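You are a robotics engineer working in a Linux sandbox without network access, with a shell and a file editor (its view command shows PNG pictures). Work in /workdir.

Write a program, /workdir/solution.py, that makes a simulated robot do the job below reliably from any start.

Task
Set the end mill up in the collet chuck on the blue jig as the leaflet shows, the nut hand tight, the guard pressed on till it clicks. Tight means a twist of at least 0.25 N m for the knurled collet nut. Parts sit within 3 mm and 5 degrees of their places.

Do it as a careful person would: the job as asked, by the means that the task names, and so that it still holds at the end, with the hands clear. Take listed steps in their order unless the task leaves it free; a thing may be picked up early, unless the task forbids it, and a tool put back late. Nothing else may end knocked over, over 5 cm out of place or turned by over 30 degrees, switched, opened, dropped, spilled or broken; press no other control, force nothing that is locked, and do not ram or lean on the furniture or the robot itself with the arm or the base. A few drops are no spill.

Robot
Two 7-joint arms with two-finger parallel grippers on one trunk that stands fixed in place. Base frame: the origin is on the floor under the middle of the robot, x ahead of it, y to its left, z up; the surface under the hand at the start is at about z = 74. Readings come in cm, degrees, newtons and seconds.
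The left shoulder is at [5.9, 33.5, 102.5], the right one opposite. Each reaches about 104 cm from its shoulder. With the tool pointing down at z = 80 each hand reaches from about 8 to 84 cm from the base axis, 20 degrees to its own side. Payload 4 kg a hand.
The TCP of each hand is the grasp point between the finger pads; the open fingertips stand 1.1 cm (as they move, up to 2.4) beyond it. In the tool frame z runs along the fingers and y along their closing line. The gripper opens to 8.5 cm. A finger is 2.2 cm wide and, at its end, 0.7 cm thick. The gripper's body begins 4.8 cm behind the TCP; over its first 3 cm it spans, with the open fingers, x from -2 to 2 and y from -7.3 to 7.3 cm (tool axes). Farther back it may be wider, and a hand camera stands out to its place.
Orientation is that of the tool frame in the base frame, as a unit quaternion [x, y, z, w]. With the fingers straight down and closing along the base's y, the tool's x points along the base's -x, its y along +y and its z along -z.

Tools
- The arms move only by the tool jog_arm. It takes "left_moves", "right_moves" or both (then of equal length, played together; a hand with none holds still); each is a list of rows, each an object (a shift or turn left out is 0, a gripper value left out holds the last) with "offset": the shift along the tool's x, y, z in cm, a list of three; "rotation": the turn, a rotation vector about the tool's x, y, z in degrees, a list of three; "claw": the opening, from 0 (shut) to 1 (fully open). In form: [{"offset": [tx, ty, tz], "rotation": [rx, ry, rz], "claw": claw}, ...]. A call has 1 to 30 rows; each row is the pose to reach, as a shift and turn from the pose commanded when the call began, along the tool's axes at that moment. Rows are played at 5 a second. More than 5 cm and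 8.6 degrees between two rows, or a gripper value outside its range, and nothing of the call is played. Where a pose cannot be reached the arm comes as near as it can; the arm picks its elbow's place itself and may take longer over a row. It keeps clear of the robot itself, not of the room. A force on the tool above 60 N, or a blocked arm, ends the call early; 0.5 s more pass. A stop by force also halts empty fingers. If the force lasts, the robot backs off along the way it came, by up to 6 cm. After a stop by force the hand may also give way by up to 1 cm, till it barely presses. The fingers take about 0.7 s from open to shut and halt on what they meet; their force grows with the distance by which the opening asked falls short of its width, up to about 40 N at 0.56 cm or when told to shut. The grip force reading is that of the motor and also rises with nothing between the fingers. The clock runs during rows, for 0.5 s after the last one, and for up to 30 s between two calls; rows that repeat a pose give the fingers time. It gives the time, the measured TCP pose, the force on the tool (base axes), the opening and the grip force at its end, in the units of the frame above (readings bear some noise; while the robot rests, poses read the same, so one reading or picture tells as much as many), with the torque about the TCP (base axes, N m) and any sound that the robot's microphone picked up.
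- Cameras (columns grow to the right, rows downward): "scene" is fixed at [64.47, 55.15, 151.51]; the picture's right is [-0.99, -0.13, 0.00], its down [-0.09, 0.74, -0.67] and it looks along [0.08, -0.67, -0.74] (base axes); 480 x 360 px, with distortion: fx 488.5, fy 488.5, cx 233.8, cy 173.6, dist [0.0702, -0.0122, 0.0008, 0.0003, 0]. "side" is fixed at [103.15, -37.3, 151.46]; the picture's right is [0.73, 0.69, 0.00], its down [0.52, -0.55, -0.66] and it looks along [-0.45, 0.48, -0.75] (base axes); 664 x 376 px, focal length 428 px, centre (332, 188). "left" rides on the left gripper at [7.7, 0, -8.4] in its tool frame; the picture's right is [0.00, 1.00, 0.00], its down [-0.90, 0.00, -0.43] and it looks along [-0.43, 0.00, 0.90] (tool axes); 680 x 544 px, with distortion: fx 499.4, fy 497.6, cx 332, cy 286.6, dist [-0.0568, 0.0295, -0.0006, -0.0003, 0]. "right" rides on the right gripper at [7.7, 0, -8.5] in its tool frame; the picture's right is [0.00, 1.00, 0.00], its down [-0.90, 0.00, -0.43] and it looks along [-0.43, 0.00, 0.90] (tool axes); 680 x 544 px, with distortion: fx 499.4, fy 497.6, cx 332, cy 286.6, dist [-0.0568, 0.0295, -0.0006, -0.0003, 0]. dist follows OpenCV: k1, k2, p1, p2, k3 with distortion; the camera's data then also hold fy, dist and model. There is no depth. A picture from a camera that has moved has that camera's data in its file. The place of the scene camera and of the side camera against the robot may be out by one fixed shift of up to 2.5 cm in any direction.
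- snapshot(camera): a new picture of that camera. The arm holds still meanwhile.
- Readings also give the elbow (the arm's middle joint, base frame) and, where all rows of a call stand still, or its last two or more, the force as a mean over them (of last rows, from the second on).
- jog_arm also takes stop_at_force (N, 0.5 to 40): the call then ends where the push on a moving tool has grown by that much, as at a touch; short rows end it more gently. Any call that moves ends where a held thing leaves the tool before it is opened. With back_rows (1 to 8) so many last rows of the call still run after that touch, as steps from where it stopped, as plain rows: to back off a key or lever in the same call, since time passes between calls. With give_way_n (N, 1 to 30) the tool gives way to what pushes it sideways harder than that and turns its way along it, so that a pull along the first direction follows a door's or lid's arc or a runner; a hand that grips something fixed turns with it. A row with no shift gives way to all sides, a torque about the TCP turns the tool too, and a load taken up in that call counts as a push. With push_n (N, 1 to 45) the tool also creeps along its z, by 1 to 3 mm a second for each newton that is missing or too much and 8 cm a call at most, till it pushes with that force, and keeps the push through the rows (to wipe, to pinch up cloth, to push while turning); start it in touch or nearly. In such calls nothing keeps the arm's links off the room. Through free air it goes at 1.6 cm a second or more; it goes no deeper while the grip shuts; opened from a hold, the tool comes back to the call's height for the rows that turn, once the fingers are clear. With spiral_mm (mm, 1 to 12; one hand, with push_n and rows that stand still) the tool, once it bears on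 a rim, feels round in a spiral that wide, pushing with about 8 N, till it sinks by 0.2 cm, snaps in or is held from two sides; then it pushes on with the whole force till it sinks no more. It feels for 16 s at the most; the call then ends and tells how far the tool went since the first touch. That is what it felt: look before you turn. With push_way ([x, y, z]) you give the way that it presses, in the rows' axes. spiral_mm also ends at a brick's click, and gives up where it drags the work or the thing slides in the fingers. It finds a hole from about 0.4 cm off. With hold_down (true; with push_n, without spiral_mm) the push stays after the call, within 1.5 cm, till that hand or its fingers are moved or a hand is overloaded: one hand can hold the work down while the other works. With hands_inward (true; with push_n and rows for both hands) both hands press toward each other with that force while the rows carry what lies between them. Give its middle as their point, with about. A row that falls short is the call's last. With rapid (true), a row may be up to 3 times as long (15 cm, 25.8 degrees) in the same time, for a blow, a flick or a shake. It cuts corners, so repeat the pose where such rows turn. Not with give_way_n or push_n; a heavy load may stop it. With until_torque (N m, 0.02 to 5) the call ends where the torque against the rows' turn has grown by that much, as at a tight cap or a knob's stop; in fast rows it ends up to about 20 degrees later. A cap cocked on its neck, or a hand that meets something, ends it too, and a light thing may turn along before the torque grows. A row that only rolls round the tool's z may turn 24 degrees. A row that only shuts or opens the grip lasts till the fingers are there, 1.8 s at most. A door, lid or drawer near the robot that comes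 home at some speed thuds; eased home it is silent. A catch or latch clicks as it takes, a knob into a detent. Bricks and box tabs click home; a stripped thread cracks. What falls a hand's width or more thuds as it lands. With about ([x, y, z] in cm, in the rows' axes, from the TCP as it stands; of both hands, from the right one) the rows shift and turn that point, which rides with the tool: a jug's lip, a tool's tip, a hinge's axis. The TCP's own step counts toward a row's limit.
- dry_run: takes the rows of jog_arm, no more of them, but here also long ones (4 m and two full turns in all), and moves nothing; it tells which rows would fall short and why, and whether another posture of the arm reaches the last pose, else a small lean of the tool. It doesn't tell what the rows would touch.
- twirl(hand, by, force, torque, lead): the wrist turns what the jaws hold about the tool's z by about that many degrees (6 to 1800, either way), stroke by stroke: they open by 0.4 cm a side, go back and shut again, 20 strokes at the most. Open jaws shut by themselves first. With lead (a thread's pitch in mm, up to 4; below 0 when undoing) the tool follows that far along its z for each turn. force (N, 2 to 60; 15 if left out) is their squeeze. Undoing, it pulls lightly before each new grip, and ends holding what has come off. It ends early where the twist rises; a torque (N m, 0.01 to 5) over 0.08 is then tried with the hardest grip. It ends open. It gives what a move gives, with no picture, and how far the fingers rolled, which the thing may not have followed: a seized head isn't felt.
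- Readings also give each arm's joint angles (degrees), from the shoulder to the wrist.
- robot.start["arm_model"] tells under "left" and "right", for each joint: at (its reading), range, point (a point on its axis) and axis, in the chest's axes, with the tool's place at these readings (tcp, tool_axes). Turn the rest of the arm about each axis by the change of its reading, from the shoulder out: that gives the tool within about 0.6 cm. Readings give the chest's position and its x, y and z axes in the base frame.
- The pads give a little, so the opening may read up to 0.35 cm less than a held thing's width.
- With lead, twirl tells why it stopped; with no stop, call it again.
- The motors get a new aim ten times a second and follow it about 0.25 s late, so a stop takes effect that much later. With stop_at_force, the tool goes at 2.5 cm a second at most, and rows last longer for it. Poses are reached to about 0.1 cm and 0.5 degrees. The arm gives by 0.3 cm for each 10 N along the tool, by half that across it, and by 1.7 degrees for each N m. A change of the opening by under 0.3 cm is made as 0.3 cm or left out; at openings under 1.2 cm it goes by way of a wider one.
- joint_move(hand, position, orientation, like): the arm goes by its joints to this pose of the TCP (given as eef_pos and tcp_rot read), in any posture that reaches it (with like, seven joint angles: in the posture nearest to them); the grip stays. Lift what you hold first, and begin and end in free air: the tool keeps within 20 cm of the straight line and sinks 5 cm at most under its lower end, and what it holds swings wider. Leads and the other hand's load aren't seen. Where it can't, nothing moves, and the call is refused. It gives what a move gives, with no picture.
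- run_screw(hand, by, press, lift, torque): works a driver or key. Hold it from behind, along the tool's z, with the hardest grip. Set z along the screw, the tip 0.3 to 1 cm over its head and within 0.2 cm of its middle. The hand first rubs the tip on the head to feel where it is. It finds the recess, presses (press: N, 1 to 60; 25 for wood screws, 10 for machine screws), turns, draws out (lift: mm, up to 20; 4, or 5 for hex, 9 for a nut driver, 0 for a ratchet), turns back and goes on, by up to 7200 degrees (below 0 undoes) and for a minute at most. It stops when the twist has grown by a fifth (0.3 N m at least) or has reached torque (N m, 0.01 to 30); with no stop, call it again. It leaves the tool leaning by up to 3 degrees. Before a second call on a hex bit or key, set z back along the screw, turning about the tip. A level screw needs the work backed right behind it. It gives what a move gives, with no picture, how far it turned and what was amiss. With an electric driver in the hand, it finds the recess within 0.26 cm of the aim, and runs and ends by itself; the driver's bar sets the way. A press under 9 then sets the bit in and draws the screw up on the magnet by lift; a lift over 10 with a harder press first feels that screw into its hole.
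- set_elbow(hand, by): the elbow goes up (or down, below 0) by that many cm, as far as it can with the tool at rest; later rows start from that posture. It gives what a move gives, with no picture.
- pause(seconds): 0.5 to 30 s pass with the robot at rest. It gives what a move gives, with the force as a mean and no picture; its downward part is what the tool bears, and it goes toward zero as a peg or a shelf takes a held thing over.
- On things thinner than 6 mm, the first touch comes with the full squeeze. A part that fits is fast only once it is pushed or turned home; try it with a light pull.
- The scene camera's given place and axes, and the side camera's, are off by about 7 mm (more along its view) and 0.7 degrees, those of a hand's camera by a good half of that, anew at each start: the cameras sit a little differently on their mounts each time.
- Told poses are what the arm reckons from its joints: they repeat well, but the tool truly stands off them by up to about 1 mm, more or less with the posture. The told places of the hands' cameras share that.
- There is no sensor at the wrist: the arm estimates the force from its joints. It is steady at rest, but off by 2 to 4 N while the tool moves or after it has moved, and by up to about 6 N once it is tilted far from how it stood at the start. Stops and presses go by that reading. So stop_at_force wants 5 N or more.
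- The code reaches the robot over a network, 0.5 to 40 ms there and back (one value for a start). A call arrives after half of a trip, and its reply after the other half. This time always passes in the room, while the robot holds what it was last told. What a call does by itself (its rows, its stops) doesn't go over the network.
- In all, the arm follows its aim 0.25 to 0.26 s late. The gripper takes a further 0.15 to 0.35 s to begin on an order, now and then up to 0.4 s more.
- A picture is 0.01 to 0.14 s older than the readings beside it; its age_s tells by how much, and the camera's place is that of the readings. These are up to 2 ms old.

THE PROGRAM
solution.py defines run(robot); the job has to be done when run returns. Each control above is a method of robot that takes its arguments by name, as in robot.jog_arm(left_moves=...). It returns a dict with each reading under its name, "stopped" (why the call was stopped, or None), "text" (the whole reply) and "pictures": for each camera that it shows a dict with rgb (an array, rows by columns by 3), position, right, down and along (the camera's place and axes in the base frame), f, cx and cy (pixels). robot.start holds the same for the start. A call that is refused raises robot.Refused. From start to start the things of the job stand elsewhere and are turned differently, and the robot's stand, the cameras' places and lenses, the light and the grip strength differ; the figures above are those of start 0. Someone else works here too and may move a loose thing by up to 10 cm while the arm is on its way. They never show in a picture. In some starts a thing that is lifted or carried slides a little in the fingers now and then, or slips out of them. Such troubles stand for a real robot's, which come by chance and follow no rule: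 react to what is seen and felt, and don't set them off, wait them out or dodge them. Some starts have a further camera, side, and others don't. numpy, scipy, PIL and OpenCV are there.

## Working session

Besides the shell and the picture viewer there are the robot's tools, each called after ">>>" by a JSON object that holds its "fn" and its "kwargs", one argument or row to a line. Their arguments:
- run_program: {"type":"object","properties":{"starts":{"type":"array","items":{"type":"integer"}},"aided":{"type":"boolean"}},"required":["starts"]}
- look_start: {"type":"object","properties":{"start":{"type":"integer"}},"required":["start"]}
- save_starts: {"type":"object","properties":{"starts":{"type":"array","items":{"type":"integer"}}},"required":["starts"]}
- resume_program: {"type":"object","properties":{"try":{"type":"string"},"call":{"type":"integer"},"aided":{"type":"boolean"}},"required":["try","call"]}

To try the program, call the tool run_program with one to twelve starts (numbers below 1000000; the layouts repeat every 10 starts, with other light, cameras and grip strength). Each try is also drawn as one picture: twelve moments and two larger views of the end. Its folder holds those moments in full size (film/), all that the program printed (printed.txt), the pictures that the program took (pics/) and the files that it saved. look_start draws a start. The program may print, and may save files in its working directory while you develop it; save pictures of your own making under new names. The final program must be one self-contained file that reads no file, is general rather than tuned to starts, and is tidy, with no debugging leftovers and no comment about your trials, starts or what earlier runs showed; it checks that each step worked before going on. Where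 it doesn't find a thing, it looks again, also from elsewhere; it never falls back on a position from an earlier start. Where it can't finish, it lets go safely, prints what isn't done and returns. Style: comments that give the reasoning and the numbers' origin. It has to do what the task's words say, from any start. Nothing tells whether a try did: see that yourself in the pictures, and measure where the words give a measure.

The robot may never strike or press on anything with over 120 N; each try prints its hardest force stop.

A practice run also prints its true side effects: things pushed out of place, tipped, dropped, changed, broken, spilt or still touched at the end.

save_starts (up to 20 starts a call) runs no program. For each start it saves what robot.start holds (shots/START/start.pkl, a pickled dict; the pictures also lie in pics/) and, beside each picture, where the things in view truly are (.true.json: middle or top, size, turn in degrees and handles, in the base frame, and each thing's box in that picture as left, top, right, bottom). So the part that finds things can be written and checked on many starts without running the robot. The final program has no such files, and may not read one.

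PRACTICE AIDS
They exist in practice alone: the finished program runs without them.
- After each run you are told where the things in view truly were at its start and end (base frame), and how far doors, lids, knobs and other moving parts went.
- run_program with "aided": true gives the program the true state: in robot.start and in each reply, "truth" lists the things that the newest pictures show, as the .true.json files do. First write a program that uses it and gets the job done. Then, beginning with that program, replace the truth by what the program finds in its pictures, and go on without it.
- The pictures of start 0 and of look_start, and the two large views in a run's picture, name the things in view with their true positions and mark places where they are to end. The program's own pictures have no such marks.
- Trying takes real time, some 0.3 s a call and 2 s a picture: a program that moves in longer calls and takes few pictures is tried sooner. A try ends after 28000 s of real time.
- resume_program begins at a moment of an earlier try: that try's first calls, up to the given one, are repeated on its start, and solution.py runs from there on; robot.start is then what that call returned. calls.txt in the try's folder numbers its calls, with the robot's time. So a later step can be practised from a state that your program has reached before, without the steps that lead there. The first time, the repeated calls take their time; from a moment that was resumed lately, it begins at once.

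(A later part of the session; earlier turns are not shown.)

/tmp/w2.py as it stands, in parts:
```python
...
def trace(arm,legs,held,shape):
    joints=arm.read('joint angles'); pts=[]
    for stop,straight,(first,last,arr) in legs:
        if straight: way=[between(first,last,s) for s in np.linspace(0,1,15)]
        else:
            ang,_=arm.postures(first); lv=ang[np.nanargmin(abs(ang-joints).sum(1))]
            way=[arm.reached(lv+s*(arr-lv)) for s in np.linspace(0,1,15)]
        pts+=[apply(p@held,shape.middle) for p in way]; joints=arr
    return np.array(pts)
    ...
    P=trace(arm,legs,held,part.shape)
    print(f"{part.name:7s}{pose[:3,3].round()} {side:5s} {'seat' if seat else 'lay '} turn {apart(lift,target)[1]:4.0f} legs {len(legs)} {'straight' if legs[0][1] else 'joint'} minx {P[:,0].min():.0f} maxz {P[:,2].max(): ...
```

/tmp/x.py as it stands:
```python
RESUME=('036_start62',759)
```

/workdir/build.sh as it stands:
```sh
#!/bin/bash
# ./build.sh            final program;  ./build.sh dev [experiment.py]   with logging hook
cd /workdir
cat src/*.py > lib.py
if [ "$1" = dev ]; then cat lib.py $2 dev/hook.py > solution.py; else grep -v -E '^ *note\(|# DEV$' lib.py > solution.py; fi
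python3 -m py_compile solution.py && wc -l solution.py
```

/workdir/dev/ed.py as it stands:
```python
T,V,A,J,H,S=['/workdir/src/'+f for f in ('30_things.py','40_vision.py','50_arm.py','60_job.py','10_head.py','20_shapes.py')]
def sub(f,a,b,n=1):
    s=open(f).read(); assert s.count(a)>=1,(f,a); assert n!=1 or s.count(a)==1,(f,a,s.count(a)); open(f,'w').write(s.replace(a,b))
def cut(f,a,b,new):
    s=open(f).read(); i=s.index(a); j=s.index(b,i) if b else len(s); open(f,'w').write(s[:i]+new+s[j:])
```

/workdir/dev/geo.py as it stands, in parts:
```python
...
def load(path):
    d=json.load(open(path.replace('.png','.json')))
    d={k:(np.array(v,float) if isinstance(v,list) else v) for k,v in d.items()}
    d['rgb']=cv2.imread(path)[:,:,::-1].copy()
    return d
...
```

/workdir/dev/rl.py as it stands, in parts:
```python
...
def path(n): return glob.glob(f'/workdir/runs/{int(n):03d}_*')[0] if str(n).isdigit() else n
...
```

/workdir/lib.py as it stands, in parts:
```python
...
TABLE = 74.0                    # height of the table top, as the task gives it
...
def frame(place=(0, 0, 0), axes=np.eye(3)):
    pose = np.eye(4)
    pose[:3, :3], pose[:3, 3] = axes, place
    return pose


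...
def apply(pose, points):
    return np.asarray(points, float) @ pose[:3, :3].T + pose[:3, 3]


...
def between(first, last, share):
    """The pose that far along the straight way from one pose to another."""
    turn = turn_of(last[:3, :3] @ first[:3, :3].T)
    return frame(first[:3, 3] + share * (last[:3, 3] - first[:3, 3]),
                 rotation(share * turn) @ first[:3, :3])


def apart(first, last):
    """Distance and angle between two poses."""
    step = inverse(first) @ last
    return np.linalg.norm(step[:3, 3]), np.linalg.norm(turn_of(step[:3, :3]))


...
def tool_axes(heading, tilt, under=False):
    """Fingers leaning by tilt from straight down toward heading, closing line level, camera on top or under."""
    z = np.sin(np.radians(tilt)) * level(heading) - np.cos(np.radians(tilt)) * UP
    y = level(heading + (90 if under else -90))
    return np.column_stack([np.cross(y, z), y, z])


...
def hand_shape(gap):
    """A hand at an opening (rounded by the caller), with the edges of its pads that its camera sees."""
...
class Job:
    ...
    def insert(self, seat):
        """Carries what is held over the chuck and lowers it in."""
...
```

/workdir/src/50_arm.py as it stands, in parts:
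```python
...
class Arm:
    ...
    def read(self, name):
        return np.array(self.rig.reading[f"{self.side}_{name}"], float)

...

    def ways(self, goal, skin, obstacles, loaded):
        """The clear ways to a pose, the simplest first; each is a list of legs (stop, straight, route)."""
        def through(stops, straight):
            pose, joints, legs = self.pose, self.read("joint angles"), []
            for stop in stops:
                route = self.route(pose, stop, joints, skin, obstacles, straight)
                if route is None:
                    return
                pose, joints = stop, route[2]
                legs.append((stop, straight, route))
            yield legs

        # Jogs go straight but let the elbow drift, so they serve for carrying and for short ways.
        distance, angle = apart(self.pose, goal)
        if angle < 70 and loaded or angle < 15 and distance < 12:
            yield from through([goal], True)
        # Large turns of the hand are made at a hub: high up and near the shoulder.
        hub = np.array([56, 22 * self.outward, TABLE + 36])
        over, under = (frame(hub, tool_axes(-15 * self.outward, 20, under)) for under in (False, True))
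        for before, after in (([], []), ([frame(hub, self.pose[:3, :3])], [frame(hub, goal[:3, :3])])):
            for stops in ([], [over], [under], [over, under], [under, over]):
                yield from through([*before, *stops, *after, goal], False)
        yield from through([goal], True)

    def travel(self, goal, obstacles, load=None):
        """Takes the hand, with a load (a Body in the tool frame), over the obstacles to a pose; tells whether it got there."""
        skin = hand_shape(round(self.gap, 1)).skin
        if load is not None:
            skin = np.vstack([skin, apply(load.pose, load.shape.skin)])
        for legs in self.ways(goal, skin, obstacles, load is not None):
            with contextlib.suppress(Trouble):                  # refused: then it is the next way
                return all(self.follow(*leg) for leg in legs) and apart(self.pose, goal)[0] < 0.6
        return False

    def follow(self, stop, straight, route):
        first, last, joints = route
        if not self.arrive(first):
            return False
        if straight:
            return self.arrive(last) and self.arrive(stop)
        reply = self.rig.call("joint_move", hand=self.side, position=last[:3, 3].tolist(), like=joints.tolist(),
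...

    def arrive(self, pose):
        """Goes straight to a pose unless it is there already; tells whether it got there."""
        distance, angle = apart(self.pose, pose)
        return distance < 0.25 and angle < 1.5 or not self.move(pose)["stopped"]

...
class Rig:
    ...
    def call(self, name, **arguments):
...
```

```bash
cd /workdir; python3 - <<'E'
import sys; sys.path.insert(0,'dev')
from ed import *
cut(A,'    def ways(self, goal, skin, obstacles, loaded):','    def arrive(self, pose):','''    def ways(self, goal, skin, obstacles, loaded):
        """The clear ways to above a pose, the simplest first; each is a list of legs (straight, *route)."""
        def through(stops, straight):
            pose, joints, legs = self.pose, self.read("joint angles"), []
            for stop in stops:
                route = self.route(pose, stop, joints, skin, obstacles, straight)
                if route is None:
                    return
                _, pose, joints = route
                legs.append((straight, *route))
            yield legs

        # Jogs go straight but let the elbow drift, so they serve for carrying and for short ways.
        distance, angle = apart(self.pose, goal)
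        if angle < 70 and loaded or angle < 15 and distance < 12:
            yield from through([goal], True)
        # A load is turned bit by bit on its way, low and well in from the table's edge: it might fall.
        for count in (1, 2, 3) * loaded:
            yield from through([between(self.pose, goal, (leg + 1) / count) for leg in range(count)], False)
        # Else large turns of the hand are made at a hub: high up and near the shoulder.
        for x, height in [(62, 28)] * loaded + [(56, 36)]:
            hub = np.array([x, 22 * self.outward, TABLE + height])
            over, under = (frame(hub, tool_axes(-15 * self.outward, 20, under)) for under in (False, True))
            for before, after in (([], []), ([frame(hub, self.pose[:3, :3])], [frame(hub, goal[:3, :3])])):
                for stops in ([], [over], [under], [over, under], [under, over]):
                    yield from through([*before, *stops, *after, goal], False)
        yield from through([goal], True)

    def travel(self, goal, obstacles, load=None):
        """Takes the hand, with a load (a Body in the tool frame), over the obstacles to a pose; tells whether it got there."""
        skin = hand_shape(round(self.gap, 1)).skin
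        if load is not None:
            skin = np.vstack([skin, apply(load.pose, load.shape.skin)])
        for legs in self.ways(goal, skin, obstacles, load is not None):
            with contextlib.suppress(Trouble):                  # refused: then it is the next way
                return all(self.follow(*leg) for leg in legs) and self.arrive(goal) and apart(self.pose, goal)[0] < 0.6
        return False

    def follow(self, straight, first, last, joints):
        if not self.arrive(first):
            return False
        if straight:
            return self.arrive(last)
        return not self.rig.call("joint_move", hand=self.side, position=last[:3, 3].tolist(), like=joints.tolist(),
                                 orientation=Rotation.from_matrix(last[:3, :3]).as_quat().tolist())["stopped"]

''')
E
./build.sh
sed -i 's/for stop,straight,(first,last,arr) in legs/for straight,first,last,arr in legs/; s/legs\[0\]\[1\] else/legs[0][0] else/' /tmp/w2.py
(./py /tmp/w2.py 1 > /tmp/w2_1.txt 2>&1 &); time ./py /tmp/w2.py 2 > /tmp/w2_2.txt 2>&1; sleep 10; cat /tmp/w2_1.txt /tmp/w2_2.txt | sort -k1,1 -s | grep -v "legs 1"; grep -c . /tmp/w2_?.txt
```

```text
1658 solution.py
collet [56. -7. 75.] right seat turn  105 legs 2 joint minx 58 maxz 98 len 24  0.7s
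collet [ 66. -22.  75.] right seat turn  125 legs 2 joint minx 68 maxz 96 len 26  0.6s
collet [70. 16. 75.] left  seat turn  165 legs 2 joint minx 55 maxz 108 len 56  5.3s
collet [ 67. -14.  75.] right seat turn  119 legs 2 joint minx 63 maxz 99 len 42  0.8s
collet [74. 15. 75.] left  seat turn  121 legs 2 joint minx 60 maxz 99 len 48  1.0s
collet [ 62. -28.  75.] right seat turn  149 legs 2 joint minx 63 maxz 98 len 34  0.7s
collet [ 61. -29.  75.] right seat turn   96 legs 2 joint minx 62 maxz 98 len 37  0.8s
collet [67. 17. 75.] left  seat turn  135 legs 2 joint minx 68 maxz 98 len 22  0.7s
collet [64.  2. 75.] left  seat turn  150 legs 2 joint minx 60 maxz 102 len 52  1.7s
collet [70. 15. 75.] left  seat turn   95 legs 2 joint minx 69 maxz 98 len 21  0.7s
collet [ 57. -24.  75.] right seat turn  150 legs 2 joint minx 58 maxz 98 len 34  0.6s
collet [ 62. -14.  75.] right seat turn  131 legs 2 joint minx 64 maxz 97 len 22  0.6s
collet [73. -8. 75.] right seat turn  127 legs 3 joint minx 64 maxz 99 len 39  1.4s
collet [59. -5. 75.] right seat turn  111 legs 2 joint minx 60 maxz 98 len 22  0.7s
guard  [ 58. -10.  75.] right seat turn   90 legs 2 joint minx 57 maxz 101 len 32  0.9s
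guard  [ 69. -19.  74.] right lay  turn  116 legs 2 joint minx 56 maxz 97 len 22  1.5s
guard  [75. 11. 75.] left  seat turn   92 legs 2 joint minx 72 maxz 102 len 18  0.8s
guard  [ 64. -30.  75.] right seat turn   91 legs 2 joint minx 64 maxz 101 len 42  0.8s
guard  [ 61. -27.  75.] right seat turn   91 legs 2 joint minx 60 maxz 101 len 40  1.0s
guard  [56. -6. 75.] right seat turn   90 legs 2 joint minx 56 maxz 101 len 31  1.0s
guard  [58. -3. 75.] right seat turn  104 legs 2 joint minx 60 maxz 101 len 24  0.7s
guard  [ 63. -25.  74.] right lay  turn  104 legs 2 joint minx 54 maxz 97 len 22  1.5s
guard  [59.  0. 75.] right seat turn  147 legs 2 joint minx 61 maxz 101 len 19  1.0s
guard  [61.  0. 75.] right seat turn   92 legs 2 joint minx 62 maxz 101 len 19  1.0s
guard  [73. 12. 75.] left  seat turn   97 legs 2 joint minx 70 maxz 104 len 22  0.9s
guard  [66. -4. 75.] right seat turn  122 legs 3 joint minx 62 maxz 101 len 34  1.4s
guard  [60. -7. 75.] right seat turn   91 legs 2 joint minx 59 maxz 101 len 29  0.8s
guard  [ 59. -29.  75.] right seat turn   96 legs 2 joint minx 60 maxz 101 len 41  0.8s
guard  [65. -7. 75.] right seat turn  102 legs 2 joint minx 63 maxz 101 len 29  1.2s
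guard  [67. 14. 75.] left  seat turn   90 legs 2 joint minx 67 maxz 102 len 24  0.9s
mill   [ 66. -25.  74.] right seat turn  120 legs 2 joint minx 60 maxz 100 len 43  0.4s
mill   [ 67. -21.  74.] right seat turn  149 legs 2 joint minx 57 maxz 99 len 45  0.8s
mill   [ 54. -15.  75.] right seat turn  128 legs 2 joint minx 59 maxz 99 len 26  0.4s
mill   [ 54. -22.  74.] right seat turn  112 legs 2 joint minx 58 maxz 99 len 34  0.4s
mill   [ 63. -20.  74.] right seat turn   91 legs 2 joint minx 61 maxz 98 len 33  0.4s
mill   [53. -9. 74.] right seat turn  114 legs 2 joint minx 57 maxz 99 len 26  0.4s
mill   [74. 12. 74.] left  seat turn  105 legs 2 joint minx 67 maxz 103 len 29  0.8s
nut    [70. 10. 76.] left  seat turn   90 legs 2 joint minx 69 maxz 105 len 20  1.1s
nut    [ 55. -23.  74.] right lay  turn  100 legs 2 joint minx 52 maxz 98 len 20  1.7s
nut    [ 64. -31.  74.] right lay  turn  104 legs 2 joint minx 55 maxz 98 len 26  1.6s
nut    [ 57. -30.  74.] right lay  turn   98 legs 2 joint minx 53 maxz 98 len 24  1.5s
nut    [55. -5. 76.] right seat turn   90 legs 2 joint minx 55 maxz 100 len 27  1.1s
nut    [ 60. -24.  74.] right lay  turn  106 legs 2 joint minx 54 maxz 98 len 20  1.7s
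/tmp/w2_1.txt:39
/tmp/w2_2.txt:38
real	0m28.816s
user	0m25.638s
sys	0m1.086s
```

```bash
cd /workdir; cat dev/x_drop2.py; echo; cat dev/x_drop3.py; cat dev/pp.sh
```

```text
_carry = Job.carry
DROPPED=set(globals().get('SPARE',()))
def _dropcarry(self, pose):
    arm,part,held,_=self.load
    if part.name not in DROPPED:
        DROPPED.add(part.name); tool=pose@inverse(held)
        rng=np.random.default_rng(int(abs(TAP.log[0][2]['left_eef_pos'][0]*1000+TAP.log[0][2]['right_eef_pos'][1]*100))+len(DROPPED))
        lift=rng.uniform(max(part.length*.9+1,5),21); share=rng.uniform(0,.55)*(lift>12) or rng.uniform(0,.15)
        up=shifted(arm.pose,UP*lift); arm.move(up); self.check_hold()
        arm.move(between(up,frame(np.r_[tool[:2,3],up[2,3]],tool[:3,:3]),share)); self.check_hold()
        arm.open(part.width+1.5); arm.open(0); note(part.name,'DROPPED',lift,share)
        self.check_hold()
    return _carry(self, pose)
Job.carry=_dropcarry

# each part is dropped once over the chuck, a little off
_line = Job.line_up
DROPPED=set(globals().get('SPARE',()))
def _dropline(self, seat):
    arm,part,held,_=self.load
    if part.name not in DROPPED:
        DROPPED.add(part.name); rng=np.random.default_rng()
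        off=np.array(OFF[part.name]) if part.name in globals().get("OFF",{}) else rng.uniform(.15,.9)*level(rng.uniform(0,360))+rng.uniform(0,1.5)*UP
        self.carry(shifted(hover(part,seat),off)); self.check_hold()
        arm.open(part.width+1.5); arm.open(0); self.rig.call('pause',seconds=2); arm.other.look(); note(part.name,'DROPPED',off)
        self.check_hold()
    return _line(self, seat)
Job.line_up=_dropline
#!/bin/bash
# compact view of a run's printout
grep -v -E "surveyed|stopped in row . \(right hand\): the torque|stopped in row .. \(right hand\): the torque" runs/$1*/notes.txt | cut -c1-${2:-200}
```

```bash
cd /workdir; (echo "SPARE=('holder',)"; cat dev/x_drop2.py) > /tmp/x.py; ./build.sh dev /tmp/x.py
```

```text
1762 solution.py
```

>>> {"fn": "run_program", "kwargs": {
  "starts": [165,77,78],
  "aided": true
}}

```text
start 165: the program ran to its end; ended at 1928 s after 574 calls; force stops 0; side effects: chuck mill was dropped, not set down; chuck nut was dropped, not set down; chuck collet was dropped, not set down; picture: runs/043_start165/film.png
truly, at the start (base frame, cm): taper holder middle [60.3, 9.2, 81.8], turned -76.0 degrees; collet middle [71.1, -17.0, 77.3], turned -60.0 degrees; long end mill middle [74.1, -22.2, 78.8], turned -60.0 degrees; knurled collet nut middle [60.9, -13.2, 75.3], turned -106.0 degrees; tip guard middle [77.1, -27.4, 77.2], turned -60.0 degrees; holder stand middle [60.3, 9.2, 78.4], turned -111.0 degrees; collet block middle [74.1, -22.2, 75.3], turned -60.0 degrees
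truly, at the end (base frame, cm): taper holder middle [73.0, 2.0, 81.8], turned -89.0 degrees; collet middle [73.0, 2.0, 87.1], turned -171.0 degrees; long end mill middle [73.0, 2.1, 89.6], turned -60.0 degrees; knurled collet nut middle [73.0, 2.0, 88.1], turned -144.0 degrees; tip guard middle [73.0, 2.1, 92.7], turned -58.0 degrees; holder stand middle [60.2, 9.3, 78.4], turned -111.0 degrees; collet block middle [74.0, -22.4, 75.3], turned -59.0 degrees
[80] To put the collet in place: the collet slipped out of the fingers.
[96] To put the collet in place: there is no room to take the collet.
[112] To put the collet in place: there is no room to take the collet.
[160] To put the collet in place: there is no room to take the collet.
[317] To put the mill in place: the mill slipped out of the fingers.
[369] To put the nut in place: the nut slipped out of the fingers.
[515] To put the guard in place: the guard slipped out of the fingers.
[574] Done.

start 77: the program ran to its end; ended at 1319 s after 502 calls; force stops 0; side effects: chuck nut was dropped, not set down; chuck collet was dropped, not set down; chuck mill was dropped, not set down; picture: runs/043_start77/film.png
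truly, at the start (base frame, cm): taper holder middle [68.9, 16.4, 81.8], turned -74.0 degrees; collet middle [69.4, -20.4, 77.3], turned -64.0 degrees; long end mill middle [72.1, -25.8, 78.8], turned -64.0 degrees; knurled collet nut middle [68.1, -11.4, 75.3], turned -129.0 degrees; tip guard middle [74.7, -31.2, 77.2], turned -64.0 degrees; holder stand middle [68.9, 16.4, 78.4], turned -109.0 degrees
truly, at the end (base frame, cm): taper holder middle [73.0, 2.0, 81.8], turned -89.0 degrees; collet middle [73.0, 2.0, 87.1], turned 145.0 degrees; long end mill middle [72.9, 2.0, 89.6], turned -42.0 degrees; knurled collet nut middle [73.0, 2.0, 88.1], turned -100.0 degrees; tip guard middle [72.9, 2.0, 92.7], turned 94.0 degrees; holder stand middle [68.8, 16.4, 78.4], turned -109.0 degrees; collet block middle [71.7, -25.7, 75.3], turned -64.0 degrees
[79] To put the collet in place: the collet slipped out of the fingers.
[143] To put the mill in place: the mill slipped out of the fingers.
[203] To put the nut in place: the nut slipped out of the fingers.
[237] To put the nut in place: the nut slipped out of the fingers.
[267] To put the nut in place: the nut slipped out of the fingers.
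[294] To put the nut in place: the nut is no longer where it was.
[443] To put the guard in place: the guard slipped out of the fingers.
[502] Done.

start 78: the program ran to its end; ended at 1225 s after 469 calls; force stops 0; side effects: none; picture: runs/043_start78/film.png
truly, at the start (base frame, cm): taper holder middle [63.8, 19.0, 81.8], turned -46.0 degrees; collet middle [71.0, -13.8, 77.3], turned -98.0 degrees; long end mill middle [70.1, -19.7, 78.8], turned -98.0 degrees; knurled collet nut middle [56.5, -14.6, 75.3], turned -81.0 degrees; tip guard middle [69.3, -25.7, 77.2], turned -98.0 degrees; collet block middle [70.1, -19.7, 75.3], turned -98.0 degrees; holder stand middle [63.8, 19.0, 78.4], turned -81.0 degrees
truly, at the end (base frame, cm): taper holder middle [73.0, 2.0, 81.8], turned -88.0 degrees; collet middle [73.0, 2.0, 87.1], turned -76.0 degrees; long end mill middle [73.0, 2.1, 89.6], turned -89.0 degrees; knurled collet nut middle [73.0, 2.0, 88.1], turned -26.0 degrees; tip guard middle [73.0, 2.1, 92.7], turned -95.0 degrees; holder stand middle [63.6, 19.1, 78.4], turned -81.0 degrees; collet block middle [70.1, -19.8, 75.3], turned -98.0 degrees
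[77] To put the collet in place: the collet slipped out of the fingers.
[136] To put the mill in place: the mill slipped out of the fingers.
[191] To put the nut in place: the nut slipped out of the fingers.
[222] To put the nut in place: the nut slipped out of the fingers.
[253] To put the nut in place: the nut slipped out of the fingers.
[399] To put the guard in place: the guard slipped out of the fingers.
[469] Done.
```

```bash
cd /workdir; dev/pp.sh 043_start165 230 | sed -n 1,75p
```

```text
[36 64s] calibrated [0.83 0.84 0.86 0.86 0.86 0.84 0.89 0.86] @[73.05  2.03 73.9 ] yaw -0.1 axis [ 0. -0.] [ 0.01  0.14 -0.59  0.37 -0.08 -0.09] [-0.05 -0.06 -1.    0.39  0.29  0.22]
[36 74s] plan 5.10 left 30.00 @[59.76  9.05 87.81] yaw 30.0 axis [ 0.37  0.21 -0.91] then @[72.77  2.52 87.92] yaw -60.1 axis [ 0.21 -0.37 -0.91]
[38 84s] stand measured 0.88 @[60.38  9.29 74.09] yaw 68.5 axis [ 0. -0.]   T [60.3, 9.2, 78.4] -111.0 0 [74.0, 82.8]
[38 85s] holder measured 0.87 @[60.31  9.26 88.06] yaw -76.4 axis [-0.2 -0.1]   T [60.3, 9.2, 81.8] -76.0 0 [75.7, 88.0]
[38 93s] plan 4.30 left -46.08 @[59.92  9.67 88.07] yaw -46.5 axis [ 0.29 -0.31 -0.91] then @[72.77  2.52 87.92] yaw -60.1 axis [ 0.21 -0.37 -0.91]
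[42 100s] stand measured 0.89 @[60.3   9.26 74.05] yaw 68.5 axis [-0.  0.]   T [60.3, 9.2, 78.4] -111.0 0 [74.0, 82.8]
[42 101s] holder measured 0.88 @[60.23  9.26 88.02] yaw -76.4 axis [-0.2 -0. ]   T [60.3, 9.2, 81.8] -76.0 0 [75.7, 88.0]
[45 104s] holder gap 3.00   T [60.3, 9.2, 81.8] -76.0 0 [75.7, 88.0]
[51 111s] holder held 0.74 @[73.    2.16 98.05] yaw -89.8 axis [-0.2  1. ] [73.05  1.94 85.75] expected [73.06  1.99 85.72]   T [73.0, 2.0, 91.8] -90.0 1 [85.6, 98.0]
[54 117s] holder lowered @[73.01  2.04 88.06] yaw -89.9 axis [0.2 0.3] to go [-0.05  0.01  0.26] [-3.2  2.2  0.9]   T [73.0, 2.0, 81.9] -90.0 1 [75.7, 88.1]
[61 126s] holder inspected 0.64 @[72.95  2.02 88.02] yaw -88.8 axis [-0.4 -0.1] [-0.1  -0.01  0.12]   T [73.0, 2.0, 81.8] -90.0 0 [75.7, 88.0]
[61 133s] plan 9.81 right -10.00 @[ 70.01 -16.24  80.24] yaw -10.0 axis [ 0.42 -0.07 -0.91] then @[72.75  1.5  90.08] yaw 59.9 axis [ 0.21  0.37 -0.91]
[69 145s] block measured 0.95 @[ 74.2  -22.15  73.93] yaw -60.0 axis [-0.  0.]   T [74.1, -22.2, 75.3] -60.0 0 [74.0, 76.6]
[69 145s] collet measured 0.84 @[ 71.17 -16.95  79.12] yaw 0.0 axis [-0. -0.]   T [71.1, -17.0, 77.3] -60.0 0 [75.4, 79.2]
[69 152s] plan 9.75 right -9.99 @[ 70.58 -16.85  80.3 ] yaw -10.0 axis [ 0.42 -0.07 -0.91] then @[72.75  1.5  90.08] yaw 59.9 axis [ 0.21  0.37 -0.91]
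[73 158s] block measured 0.94 @[ 74.18 -22.16  73.93] yaw -60.0 axis [-0.  0.]   T [74.1, -22.2, 75.3] -60.0 0 [74.0, 76.6]
[73 158s] collet measured 0.76 @[ 71.12 -16.94  79.12] yaw 0.0 axis [-0.1  0. ]   T [71.1, -17.0, 77.3] -60.0 0 [75.4, 79.2]
[76 160s] collet gap 1.93   T [71.1, -17.1, 77.3] -57.0 1 [75.4, 79.2]
   >> 79 ['heard: thud']
[80 164s] collet DROPPED 15.56 0.05   T [70.4, -18.5, 77.6] -14.0 89 [76.3, 78.8]
[80 164s] collet slipped @[ 70.68 -15.8   95.94] yaw -6.5 axis [ 0.42 -0.05 -0.91]   T [70.4, -18.5, 77.6] -14.0 89 [76.3, 78.8]
[80 164s] 
** To put the collet in place: the collet slipped out of the fingers.
[86 191s] collet candidate 0.63 [ 70.5  -18.42  77.36] [ 0.26  0.97 -0.04]   T [70.4, -18.5, 77.6] -14.0 89 [76.3, 78.8]
[86 191s] collet candidate 0.33 [ 85.77 -15.82  75.  ] [0.23 0.97 0.  ]   T [70.4, -18.5, 77.6] -14.0 89 [76.3, 78.8]
[86 191s] collet candidate 0.28 [ 84.53 -21.82  75.05] [ 0.24  0.97 -0.  ]   T [70.4, -18.5, 77.6] -14.0 89 [76.3, 78.8]
[96 241s] collet candidate 0.66 [ 70.51 -18.37  77.38] [ 0.25  0.97 -0.03]   T [70.4, -18.5, 77.6] -14.0 89 [76.3, 78.8]
[96 241s] collet candidate 0.18 [ 70.19 -19.72  78.46] [ 0. -0. -1.]   T [70.4, -18.5, 77.6] -14.0 89 [76.3, 78.8]
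[96 241s] collet found 0.66 @[ 70.04 -20.21  77.43] yaw 76.5 axis [-0.25 -0.97  0.03] [ 70.51 -18.37  77.38] False   T [70.4, -18.5, 77.6] -14.0 89 [76.3, 78.8]
[96 245s] 
** To put the collet in place: there is no room to take the collet.
[102 277s] collet candidate 0.54 [ 70.51 -18.37  77.36] [ 0.25  0.97 -0.03]   T [70.4, -18.5, 77.6] -14.0 89 [76.3, 78.8]
[102 277s] collet candidate 0.36 [ 84.4  -21.67  75.01] [0.25 0.97 0.  ]   T [70.4, -18.5, 77.6] -14.0 89 [76.3, 78.8]
[102 277s] collet candidate 0.33 [ 85.91 -15.55  75.  ] [ 0.23  0.97 -0.  ]   T [70.4, -18.5, 77.6] -14.0 89 [76.3, 78.8]
[112 319s] collet candidate 0.57 [ 70.51 -18.4   77.42] [ 0.25  0.97 -0.03]   T [70.4, -18.5, 77.6] -14.0 89 [76.3, 78.8]
[112 319s] collet candidate 0.15 [ 70.44 -19.85  78.51] [-0. -0.  1.]   T [70.4, -18.5, 77.6] -14.0 89 [76.3, 78.8]
[112 319s] collet found 0.57 @[ 70.04 -20.24  77.48] yaw 77.1 axis [-0.25 -0.97  0.03] [ 70.51 -18.4   77.42] False   T [70.4, -18.5, 77.6] -14.0 89 [76.3, 78.8]
[112 325s] 
** To put the collet in place: there is no room to take the collet.
[118 360s] collet candidate 0.46 [ 70.52 -18.38  77.39] [ 0.25  0.97 -0.02]   T [70.4, -18.5, 77.6] -14.0 89 [76.3, 78.8]
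[118 360s] collet candidate 0.39 [ 84.35 -21.67  75.01] [0.24 0.97 0.  ]   T [70.4, -18.5, 77.6] -14.0 89 [76.3, 78.8]
[118 360s] collet candidate 0.34 [ 85.81 -15.79  75.02] [0.22 0.98 0.  ]   T [70.4, -18.5, 77.6] -14.0 89 [76.3, 78.8]
[128 408s] collet candidate 0.50 [ 70.53 -18.38  77.33] [ 0.24  0.97 -0.04]   T [70.4, -18.5, 77.6] -14.0 89 [76.3, 78.8]
[128 408s] collet candidate 0.13 [ 70.46 -19.89  78.49] [-0.  0. -1.]   T [70.4, -18.5, 77.6] -14.0 89 [76.3, 78.8]
[138 437s] collet candidate 0.26 [ 83.6  -22.55  74.91] [0.22 0.98 0.  ]   T [70.4, -18.5, 77.6] -14.0 89 [76.3, 78.8]
[138 437s] collet candidate 0.26 [ 84.3  -24.06  74.98] [-0.98  0.22 -0.  ]   T [70.4, -18.5, 77.6] -14.0 89 [76.3, 78.8]
[138 437s] collet candidate 0.22 [ 84.81 -22.58  75.89] [-0.  0. -1.]   T [70.4, -18.5, 77.6] -14.0 89 [76.3, 78.8]
[148 460s] collet candidate 0.23 [ 85.26 -15.75  74.89] [ 0.27  0.96 -0.  ]   T [70.4, -18.5, 77.6] -14.0 89 [76.3, 78.8]
[148 460s] collet candidate 0.23 [ 86.52 -15.35  75.87] [-0.  0. -1.]   T [70.4, -18.5, 77.6] -14.0 89 [76.3, 78.8]
[148 460s] collet candidate 0.22 [ 87.02 -12.71  74.95] [-0.99  0.12 -0.  ]   T [70.4, -18.5, 77.6] -14.0 89 [76.3, 78.8]
[154 494s] collet candidate 0.46 [ 70.48 -18.45  77.48] [ 0.25  0.97 -0.03]   T [70.4, -18.5, 77.6] -14.0 89 [76.3, 78.8]
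[154 494s] collet candidate 0.31 [69.56 -2.08 76.04] [-0.02  0.97  0.22]   T [70.4, -18.5, 77.6] -14.0 89 [76.3, 78.8]
[154 494s] collet candidate 0.24 [69.54 -3.88 76.97] [-0.  0.  1.]   T [70.4, -18.5, 77.6] -14.0 89 [76.3, 78.8]
[160 526s] collet candidate 0.48 [ 70.55 -18.28  77.38] [ 0.24  0.97 -0.02]   T [70.4, -18.5, 77.6] -14.0 89 [76.3, 78.8]
[160 526s] collet candidate 0.33 [ 83.93 -21.29  74.94] [0.19 0.98 0.  ]   T [70.4, -18.5, 77.6] -14.0 89 [76.3, 78.8]
[160 526s] collet candidate 0.29 [ 85.21 -15.94  74.94] [0.23 0.97 0.  ]   T [70.4, -18.5, 77.6] -14.0 89 [76.3, 78.8]
[160 526s] collet found 0.50 @[ 70.06 -20.22  77.4 ] yaw 76.9 axis [-0.24 -0.97  0.04] [ 70.53 -18.38  77.33] False   T [70.4, -18.5, 77.6] -14.0 89 [76.3, 78.8]
[160 531s] 
** To put the collet in place: there is no room to take the collet.
[166 568s] collet candidate 0.38 [ 70.51 -18.4   77.4 ] [ 0.25  0.97 -0.03]   T [70.4, -18.5, 77.6] -14.0 89 [76.3, 78.8]
[166 568s] collet candidate 0.37 [ 84.38 -21.69  75.02] [0.25 0.97 0.  ]   T [70.4, -18.5, 77.6] -14.0 89 [76.3, 78.8]
[166 568s] collet candidate 0.34 [ 85.84 -15.84  75.02] [ 0.24  0.97 -0.  ]   T [70.4, -18.5, 77.6] -14.0 89 [76.3, 78.8]
[176 613s] collet candidate 0.40 [ 70.49 -18.39  77.42] [ 0.24  0.97 -0.01]   T [70.4, -18.5, 77.6] -14.0 89 [76.3, 78.8]
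[176 613s] collet candidate 0.12 [ 70.43 -19.88  78.5 ] [ 0.  0. -1.]   T [70.4, -18.5, 77.6] -14.0 89 [76.3, 78.8]
[186 641s] collet candidate 0.26 [ 83.6  -22.57  74.88] [0.22 0.98 0.  ]   T [70.4, -18.5, 77.6] -14.0 89 [76.3, 78.8]
[186 641s] collet candidate 0.25 [ 84.3  -24.07  74.97] [-0.98  0.21 -0.  ]   T [70.4, -18.5, 77.6] -14.0 89 [76.3, 78.8]
[186 641s] collet candidate 0.23 [ 84.78 -22.55  75.91] [-0. -0. -1.]   T [70.4, -18.5, 77.6] -14.0 89 [76.3, 78.8]
[196 665s] collet candidate 0.24 [ 86.55 -15.33  75.92] [-0.  0. -1.]   T [70.4, -18.5, 77.6] -14.0 89 [76.3, 78.8]
[196 665s] collet candidate 0.23 [ 87.05 -12.7   74.96] [-0.99  0.14 -0.  ]   T [70.4, -18.5, 77.6] -14.0 89 [76.3, 78.8]
[196 665s] collet candidate 0.23 [ 85.43 -15.5   74.87] [ 0.25  0.97 -0.  ]   T [70.4, -18.5, 77.6] -14.0 89 [76.3, 78.8]
[202 698s] collet candidate 0.41 [ 70.49 -18.4   77.45] [ 0.24  0.97 -0.03]   T [70.4, -18.5, 77.6] -14.0 89 [76.3, 78.8]
[202 698s] collet candidate 0.20 [ 72.33 -22.94  77.44] [-0.47  0.72  0.51]   T [70.4, -18.5, 77.6] -14.0 89 [76.3, 78.8]
[202 698s] collet candidate 0.16 [69.28 -3.91 76.98] [-0. -0.  1.]   T [70.4, -18.5, 77.6] -14.0 89 [76.3, 78.8]
[208 728s] collet candidate 0.41 [ 70.56 -18.23  77.28] [ 0.23  0.97 -0.02]   T [70.4, -18.5, 77.6] -14.0 89 [76.3, 78.8]
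[208 728s] collet candidate 0.34 [ 83.87 -21.38  74.98] [0.08 1.   0.  ]   T [70.4, -18.5, 77.6] -14.0 89 [76.3, 78.8]
```

```bash
cd /workdir; for s in 77 78; do echo == $s; dev/pp.sh 043_start$s 210 | grep -v -E "candidate|stroke" | awk '/nut measured/{f=1} f' | sed -n 1,48p; done
```

```text
== 77
[189 429s] nut measured 0.89 @[ 68.19 -11.42  76.79] yaw 2.8 axis [0. 0.]   T [68.1, -11.4, 75.3] -129.0 0 [74.0, 76.6]
[189 438s] plan 8.79 right 72.80 @[ 68.03 -11.91  77.07] yaw 72.8 axis [ 0.12  0.4  -0.91] then @[72.79  1.57 90.07] yaw 60.0 axis [ 0.21  0.37 -0.91]
[195 445s] nut measured 0.83 @[ 68.14 -11.4   76.86] yaw 5.6 axis [0. 0.]   T [68.1, -11.4, 75.3] -129.0 0 [74.0, 76.6]
[198 447s] nut gap 4.16   T [68.2, -11.4, 75.3] -129.0 0 [74.0, 76.6]
   >> 202 ['heard: thud']
[203 451s] nut DROPPED 19.96 0.18   T [67.3, -8.9, 75.3] -90.0 180 [74.0, 76.6]
[203 451s] nut slipped @[68.9  -9.53 97.04] yaw 70.5 axis [ 0.14  0.4  -0.91]   T [67.3, -8.9, 75.3] -90.0 180 [74.0, 76.6]
[203 451s] 
** To put the nut in place: the nut slipped out of the fingers.
[219 495s] nut found 0.82 @[67.32 -8.87 73.97] yaw -174.4 axis [-0. -0. -1.] [67.31 -8.87 75.27] False   T [67.3, -8.9, 75.3] -90.0 180 [74.0, 76.6]
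[219 499s] plan 19.53 right 65.59 @[66.97 -9.65 76.43] yaw -114.4 axis [ 0.29  0.64 -0.71] then @[ 55.58 -17.    76.93] yaw 120.0 axis [-0.35  0.61 -0.71]
[223 511s] nut measured 0.57 @[67.26 -8.95 73.97] yaw -177.2 axis [-0. -0. -1.]   T [67.3, -8.9, 75.3] -90.0 180 [74.0, 76.6]
[223 516s] plan 19.47 right 72.80 @[67.01 -9.77 76.43] yaw -107.2 axis [ 0.21  0.68 -0.71] then @[ 55.58 -17.    76.93] yaw 120.0 axis [-0.35  0.61 -0.71]
[230 522s] nut measured 0.64 @[67.31 -8.88 74.08] yaw -171.6 axis [ 0.  0. -1.]   T [67.3, -8.9, 75.3] -90.0 180 [74.0, 76.6]
[233 525s] nut gap 4.08   T [67.3, -8.9, 75.3] -90.0 180 [74.0, 76.6]
   >> 237 ['heard: thud', 'stopped (right hand): the held thing left the tool']
[237 536s] nut slipped @[ 58.41 -14.14  96.79] yaw 70.5 axis [ 0.15  0.42 -0.9 ]   T [57.8, -16.3, 75.3] -117.0 0 [74.0, 76.6]
[237 536s] 
** To put the nut in place: the nut slipped out of the fingers.
[253 580s] nut found 0.88 @[ 57.78 -16.24  76.56] yaw 11.2 axis [ 0. -0.] [ 57.79 -16.24  75.26] False   T [57.8, -16.3, 75.3] -117.0 0 [74.0, 76.6]
[253 587s] plan 8.13 right 1.20 @[ 57.27 -16.26  76.85] yaw 1.2 axis [ 0.42  0.01 -0.91] then @[72.79  1.57 90.07] yaw 60.0 axis [ 0.21  0.37 -0.91]
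[257 595s] nut measured 0.90 @[ 57.86 -16.27  76.73] yaw 8.4 axis [ 0. -0.]   T [57.8, -16.3, 75.3] -117.0 0 [74.0, 76.6]
[257 603s] plan 8.12 right 8.39 @[ 57.35 -16.34  77.01] yaw 8.4 axis [ 0.42  0.06 -0.91] then @[72.79  1.57 90.07] yaw 60.0 axis [ 0.21  0.37 -0.91]
[263 609s] nut measured 0.85 @[ 57.78 -16.26  76.79] yaw 14.0 axis [ 0. -0.]   T [57.8, -16.3, 75.3] -117.0 0 [74.0, 76.6]
[266 611s] nut gap 4.16   T [57.7, -16.3, 75.3] -117.0 0 [74.0, 76.6]
   >> 267 ['stopped in row 4 (right hand): the held thing left the tool']
[267 614s] nut slipped @[ 57.27 -16.34  86.88] yaw 8.3 axis [ 0.43  0.06 -0.9 ]   T [57.5, -16.3, 75.3] -125.0 0 [74.0, 76.6]
[267 614s] 
** To put the nut in place: the nut slipped out of the fingers.
[284 650s] nut found 0.89 @[ 57.58 -16.21  76.5 ] yaw -2.8 axis [ 0. -0.] [ 57.59 -16.21  75.2 ] False   T [57.5, -16.3, 75.3] -125.0 0 [74.0, 76.6]
[284 658s] plan 8.11 right 7.19 @[ 57.07 -16.27  76.78] yaw 7.2 axis [ 0.42  0.05 -0.91] then @[72.79  1.57 90.07] yaw 60.0 axis [ 0.21  0.37 -0.91]
[288 666s] nut measured 0.90 @[ 57.54 -16.25  76.68] yaw -0.0 axis [ 0. -0.]   T [57.5, -16.3, 75.3] -125.0 0 [74.0, 76.6]
[288 673s] plan 8.13 right -0.01 @[ 57.02 -16.25  76.96] yaw -0.0 axis [ 0.42 -0.   -0.91] then @[72.79  1.57 90.07] yaw 60.0 axis [ 0.21  0.37 -0.91]
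[294 680s] nut measured 0.01 @[ 57.92 -16.34  76.68] yaw -2.8 axis [ 0. -0.]   T [56.6, -23.7, 75.3] -132.0 0 [74.0, 76.6]
[294 680s] 
** To put the nut in place: the nut is no longer where it was.
[311 715s] nut found 0.89 @[ 56.63 -23.67  76.59] yaw 2.8 axis [ 0. -0.] [ 56.64 -23.67  75.29] False   T [56.6, -23.7, 75.3] -132.0 0 [74.0, 76.6]
[311 723s] plan 8.15 right 2.79 @[ 56.12 -23.69  76.88] yaw 2.8 axis [ 0.42  0.02 -0.91] then @[72.79  1.57 90.07] yaw 60.0 axis [ 0.21  0.37 -0.91]
[315 730s] nut measured 0.90 @[ 56.6  -23.69  76.71] yaw 8.4 axis [ 0. -0.]   T [56.6, -23.7, 75.3] -132.0 0 [74.0, 76.6]
[315 738s] plan 8.14 right -1.61 @[ 56.08 -23.68  76.99] yaw -1.6 axis [ 0.42 -0.01 -0.91] then @[72.79  1.57 90.07] yaw 60.0 axis [ 0.21  0.37 -0.91]
[321 744s] nut measured 0.85 @[ 56.63 -23.68  76.78] yaw 14.0 axis [ 0. -0.]   T [56.6, -23.7, 75.3] -132.0 0 [74.0, 76.6]
[324 747s] nut gap 4.13   T [56.6, -23.7, 75.3] -132.0 0 [74.0, 76.6]
[332 755s] nut held 0.79 @[73.13  1.84 98.62] yaw 70.0 axis [-0.1  0.7] [73.14  1.81 96.02] expected [73.17  1.9  96.  ]   T [73.1, 1.9, 97.3] -71.0 0 [96.0, 98.6]
   >> 335 ['stopped in row 7 (right hand): the force on the tool changed by as much as was asked']
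[335 762s] nut lowered @[72.99  1.96 89.89] yaw 70.0 axis [-0.1 -0.1] to go [-0.05 -0.06  0.21] [ 0.8 -1.2  1.1]   T [73.0, 2.0, 88.5] -73.0 0 [87.2, 89.8]
[342 769s] nut inspected 0.77 @[73.01  2.   89.88] yaw -0.0 axis [-0.4 -0.4] [-0.04 -0.01  0.09]   T [73.0, 2.0, 88.5] -73.0 0 [87.2, 89.8]
[426 890s] nut inspected 0.78 @[73.02  1.96 89.42] yaw -0.0 axis [-0.4 -0.4] [-0.02 -0.06  0.08]   T [73.0, 2.0, 88.1] -100.0 0 [86.8, 89.4]
[426 896s] plan 7.90 right 40.00 @[ 73.91 -31.49  79.76] yaw 40.0 axis [ 0.32  0.27 -0.91] then @[72.66  1.55 95.32] yaw 50.0 axis [ 0.27  0.32 -0.91]
== 78
[177 417s] nut measured 0.92 @[ 56.52 -14.56  76.79] yaw 5.6 axis [0. 0.]   T [56.5, -14.6, 75.3] -81.0 0 [74.0, 76.6]
[177 425s] plan 8.12 right 5.60 @[ 56.01 -14.61  77.07] yaw 5.6 axis [ 0.42  0.04 -0.91] then @[72.73  1.66 90.07] yaw 60.0 axis [ 0.21  0.37 -0.91]
[183 431s] nut measured 0.89 @[ 56.49 -14.6   76.81] yaw 11.2 axis [0. 0.]   T [56.5, -14.6, 75.3] -81.0 0 [74.0, 76.6]
[186 433s] nut gap 4.21   T [56.5, -14.6, 75.3] -81.0 0 [74.0, 76.6]
   >> 190 ['heard: thud']
[191 437s] nut DROPPED 16.15 0.40   T [63.6, -8.7, 75.3] -54.0 0 [74.0, 76.6]
[191 437s] nut slipped @[62.75 -8.06 93.15] yaw 27.7 axis [ 0.37  0.2  -0.91]   T [63.6, -8.7, 75.3] -54.0 0 [74.0, 76.6]
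[191 437s] 
** To put the nut in place: the nut slipped out of the fingers.
[208 474s] nut found 0.89 @[63.53 -8.58 76.58] yaw 2.8 axis [ 0. -0.] [63.54 -8.58 75.28] False   T [63.6, -8.7, 75.3] -54.0 0 [74.0, 76.6]
[208 486s] plan 8.96 right 2.80 @[63.02 -8.6  76.86] yaw 2.8 axis [ 0.42  0.02 -0.91] then @[72.73  1.66 90.07] yaw 60.0 axis [ 0.21  0.37 -0.91]
[212 497s] nut measured 0.90 @[63.58 -8.63 76.7 ] yaw 8.4 axis [ 0. -0.]   T [63.6, -8.7, 75.3] -54.0 0 [74.0, 76.6]
[212 507s] plan 8.97 right 8.41 @[63.08 -8.71 76.98] yaw 8.4 axis [ 0.42  0.06 -0.91] then @[72.73  1.66 90.07] yaw 60.0 axis [ 0.21  0.37 -0.91]
[218 514s] nut measured 0.88 @[63.57 -8.61 76.81] yaw 8.4 axis [ 0. -0.]   T [63.6, -8.7, 75.3] -54.0 0 [74.0, 76.6]
[221 516s] nut gap 4.21   T [63.5, -8.6, 75.3] -54.0 0 [74.0, 76.6]
   >> 222 ['stopped in row 5 (right hand): the held thing left the tool']
[222 519s] nut slipped @[63.11 -8.71 89.39] yaw 8.6 axis [ 0.41  0.06 -0.91]   T [63.6, -5.6, 75.3] -58.0 0 [74.0, 76.6]
[222 519s] 
** To put the nut in place: the nut slipped out of the fingers.
[239 558s] nut found 0.88 @[63.6  -5.5  76.58] yaw 2.8 axis [-0.  0.] [63.61 -5.5  75.28] False   T [63.6, -5.6, 75.3] -58.0 0 [74.0, 76.6]
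[239 570s] plan 9.16 right 12.80 @[63.11 -5.62 76.86] yaw 12.8 axis [ 0.41  0.09 -0.91] then @[72.73  1.66 90.07] yaw 60.0 axis [ 0.21  0.37 -0.91]
[243 581s] nut measured 0.90 @[63.64 -5.5  76.7 ] yaw -2.8 axis [0. 0.]   T [63.6, -5.6, 75.3] -58.0 0 [74.0, 76.6]
[243 592s] plan 9.16 right 17.19 @[63.15 -5.65 76.98] yaw 17.2 axis [ 0.4   0.12 -0.91] then @[72.73  1.66 90.07] yaw 60.0 axis [ 0.21  0.37 -0.91]
[249 599s] nut measured 0.88 @[63.63 -5.57 76.81] yaw -2.8 axis [0. 0.]   T [63.6, -5.6, 75.3] -58.0 0 [74.0, 76.6]
[252 601s] nut gap 4.09   T [63.6, -5.6, 75.3] -59.0 0 [74.0, 76.6]
   >> 253 ['stopped in row 4 (right hand): the held thing left the tool']
[253 604s] nut slipped @[63.17 -5.74 87.61] yaw 17.0 axis [ 0.41  0.13 -0.9 ]   T [65.1, -5.9, 75.3] -57.0 0 [74.0, 76.6]
[253 604s] 
** To put the nut in place: the nut slipped out of the fingers.
[270 638s] nut found 0.87 @[65.08 -5.85 76.6 ] yaw 5.6 axis [-0. -0.] [65.09 -5.84 75.3 ] False   T [65.1, -5.9, 75.3] -57.0 0 [74.0, 76.6]
[270 649s] plan 9.78 right 5.60 @[64.57 -5.9  76.88] yaw 5.6 axis [ 0.42  0.04 -0.91] then @[72.73  1.66 90.07] yaw 60.0 axis [ 0.21  0.37 -0.91]
[274 660s] nut measured 0.90 @[65.09 -5.87 76.71] yaw 2.8 axis [ 0. -0.]   T [65.1, -5.9, 75.3] -57.0 0 [74.0, 76.6]
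[274 671s] plan 9.78 right 2.79 @[64.58 -5.9  76.99] yaw 2.8 axis [ 0.42  0.02 -0.91] then @[72.73  1.66 90.07] yaw 60.0 axis [ 0.21  0.37 -0.91]
[280 678s] nut measured 0.88 @[65.1  -5.91 76.82] yaw 2.8 axis [ 0. -0.]   T [65.1, -5.9, 75.3] -57.0 0 [74.0, 76.6]
[283 679s] nut gap 4.21   T [65.2, -6.0, 75.3] -57.0 0 [74.0, 76.6]
[288 687s] nut held 0.82 @[73.02  2.09 98.53] yaw 60.0 axis [0.6 1.3] [72.99  2.03 95.93] expected [73.02  2.11 95.92]   T [73.0, 2.1, 97.1] 0.0 0 [95.8, 98.4]
[291 693s] nut lowered @[72.97  1.95 89.89] yaw 60.3 axis [-0.3  0.1] to go [-0.01 -0.15  0.21] [-0.1 -2.   3.3]   T [73.0, 2.0, 88.5] 0.0 0 [87.2, 89.8]
[298 701s] nut inspected 0.80 @[72.96  2.08 89.87] yaw -180.0 axis [-0.6 -0.4] [-0.02 -0.03  0.09]   T [73.0, 2.0, 88.5] 0.0 0 [87.2, 89.8]
[383 827s] nut inspected 0.80 @[72.99  2.08 89.41] yaw -180.0 axis [-0.6 -0.3] [ 0.   -0.02  0.07]   T [73.0, 2.0, 88.1] -26.0 0 [86.8, 89.4]
[383 833s] plan 7.94 right 50.00 @[ 68.93 -26.05  79.78] yaw 50.0 axis [ 0.27  0.32 -0.91] then @[72.59  1.64 95.32] yaw 50.0 axis [ 0.27  0.32 -0.91]
[387 841s] block measured 0.95 @[ 70.13 -19.53  73.99] yaw -97.7 axis [ 0. -0.]   T [70.1, -19.7, 75.3] -98.0 0 [74.0, 76.6]
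[387 841s] guard measured 0.80 @[ 69.32 -25.54  78.99] yaw 0.0 axis [ 0. -0.]   T [69.3, -25.7, 77.2] -98.0 0 [75.4, 79.0]
[387 847s] plan 7.94 right 50.02 @[ 68.93 -26.    79.82] yaw 50.0 axis [ 0.27  0.32 -0.91] then @[72.59  1.64 95.32] yaw 50.0 axis [ 0.27  0.32 -0.91]
[391 852s] block measured 0.94 @[ 70.14 -19.61  73.98] yaw -97.7 axis [-0. -0.]   T [70.1, -19.7, 75.3] -98.0 0 [74.0, 76.6]
[391 852s] guard measured 0.87 @[ 69.31 -25.63  78.96] yaw 0.0 axis [-0.  -0.1]   T [69.3, -25.7, 77.2] -98.0 0 [75.4, 79.0]
[394 855s] guard gap 1.80   T [69.4, -25.8, 77.2] -97.0 0 [75.4, 79.0]
[399 858s] guard DROPPED 9.21 0.11   T [69.8, -22.8, 78.4] -92.0 0 [76.6, 80.2]
[399 858s] guard slipped @[ 69.33 -23.19  89.02] yaw 50.0 axis [ 0.28  0.32 -0.91]   T [69.8, -22.8, 78.4] -92.0 0 [76.6, 80.2]
```

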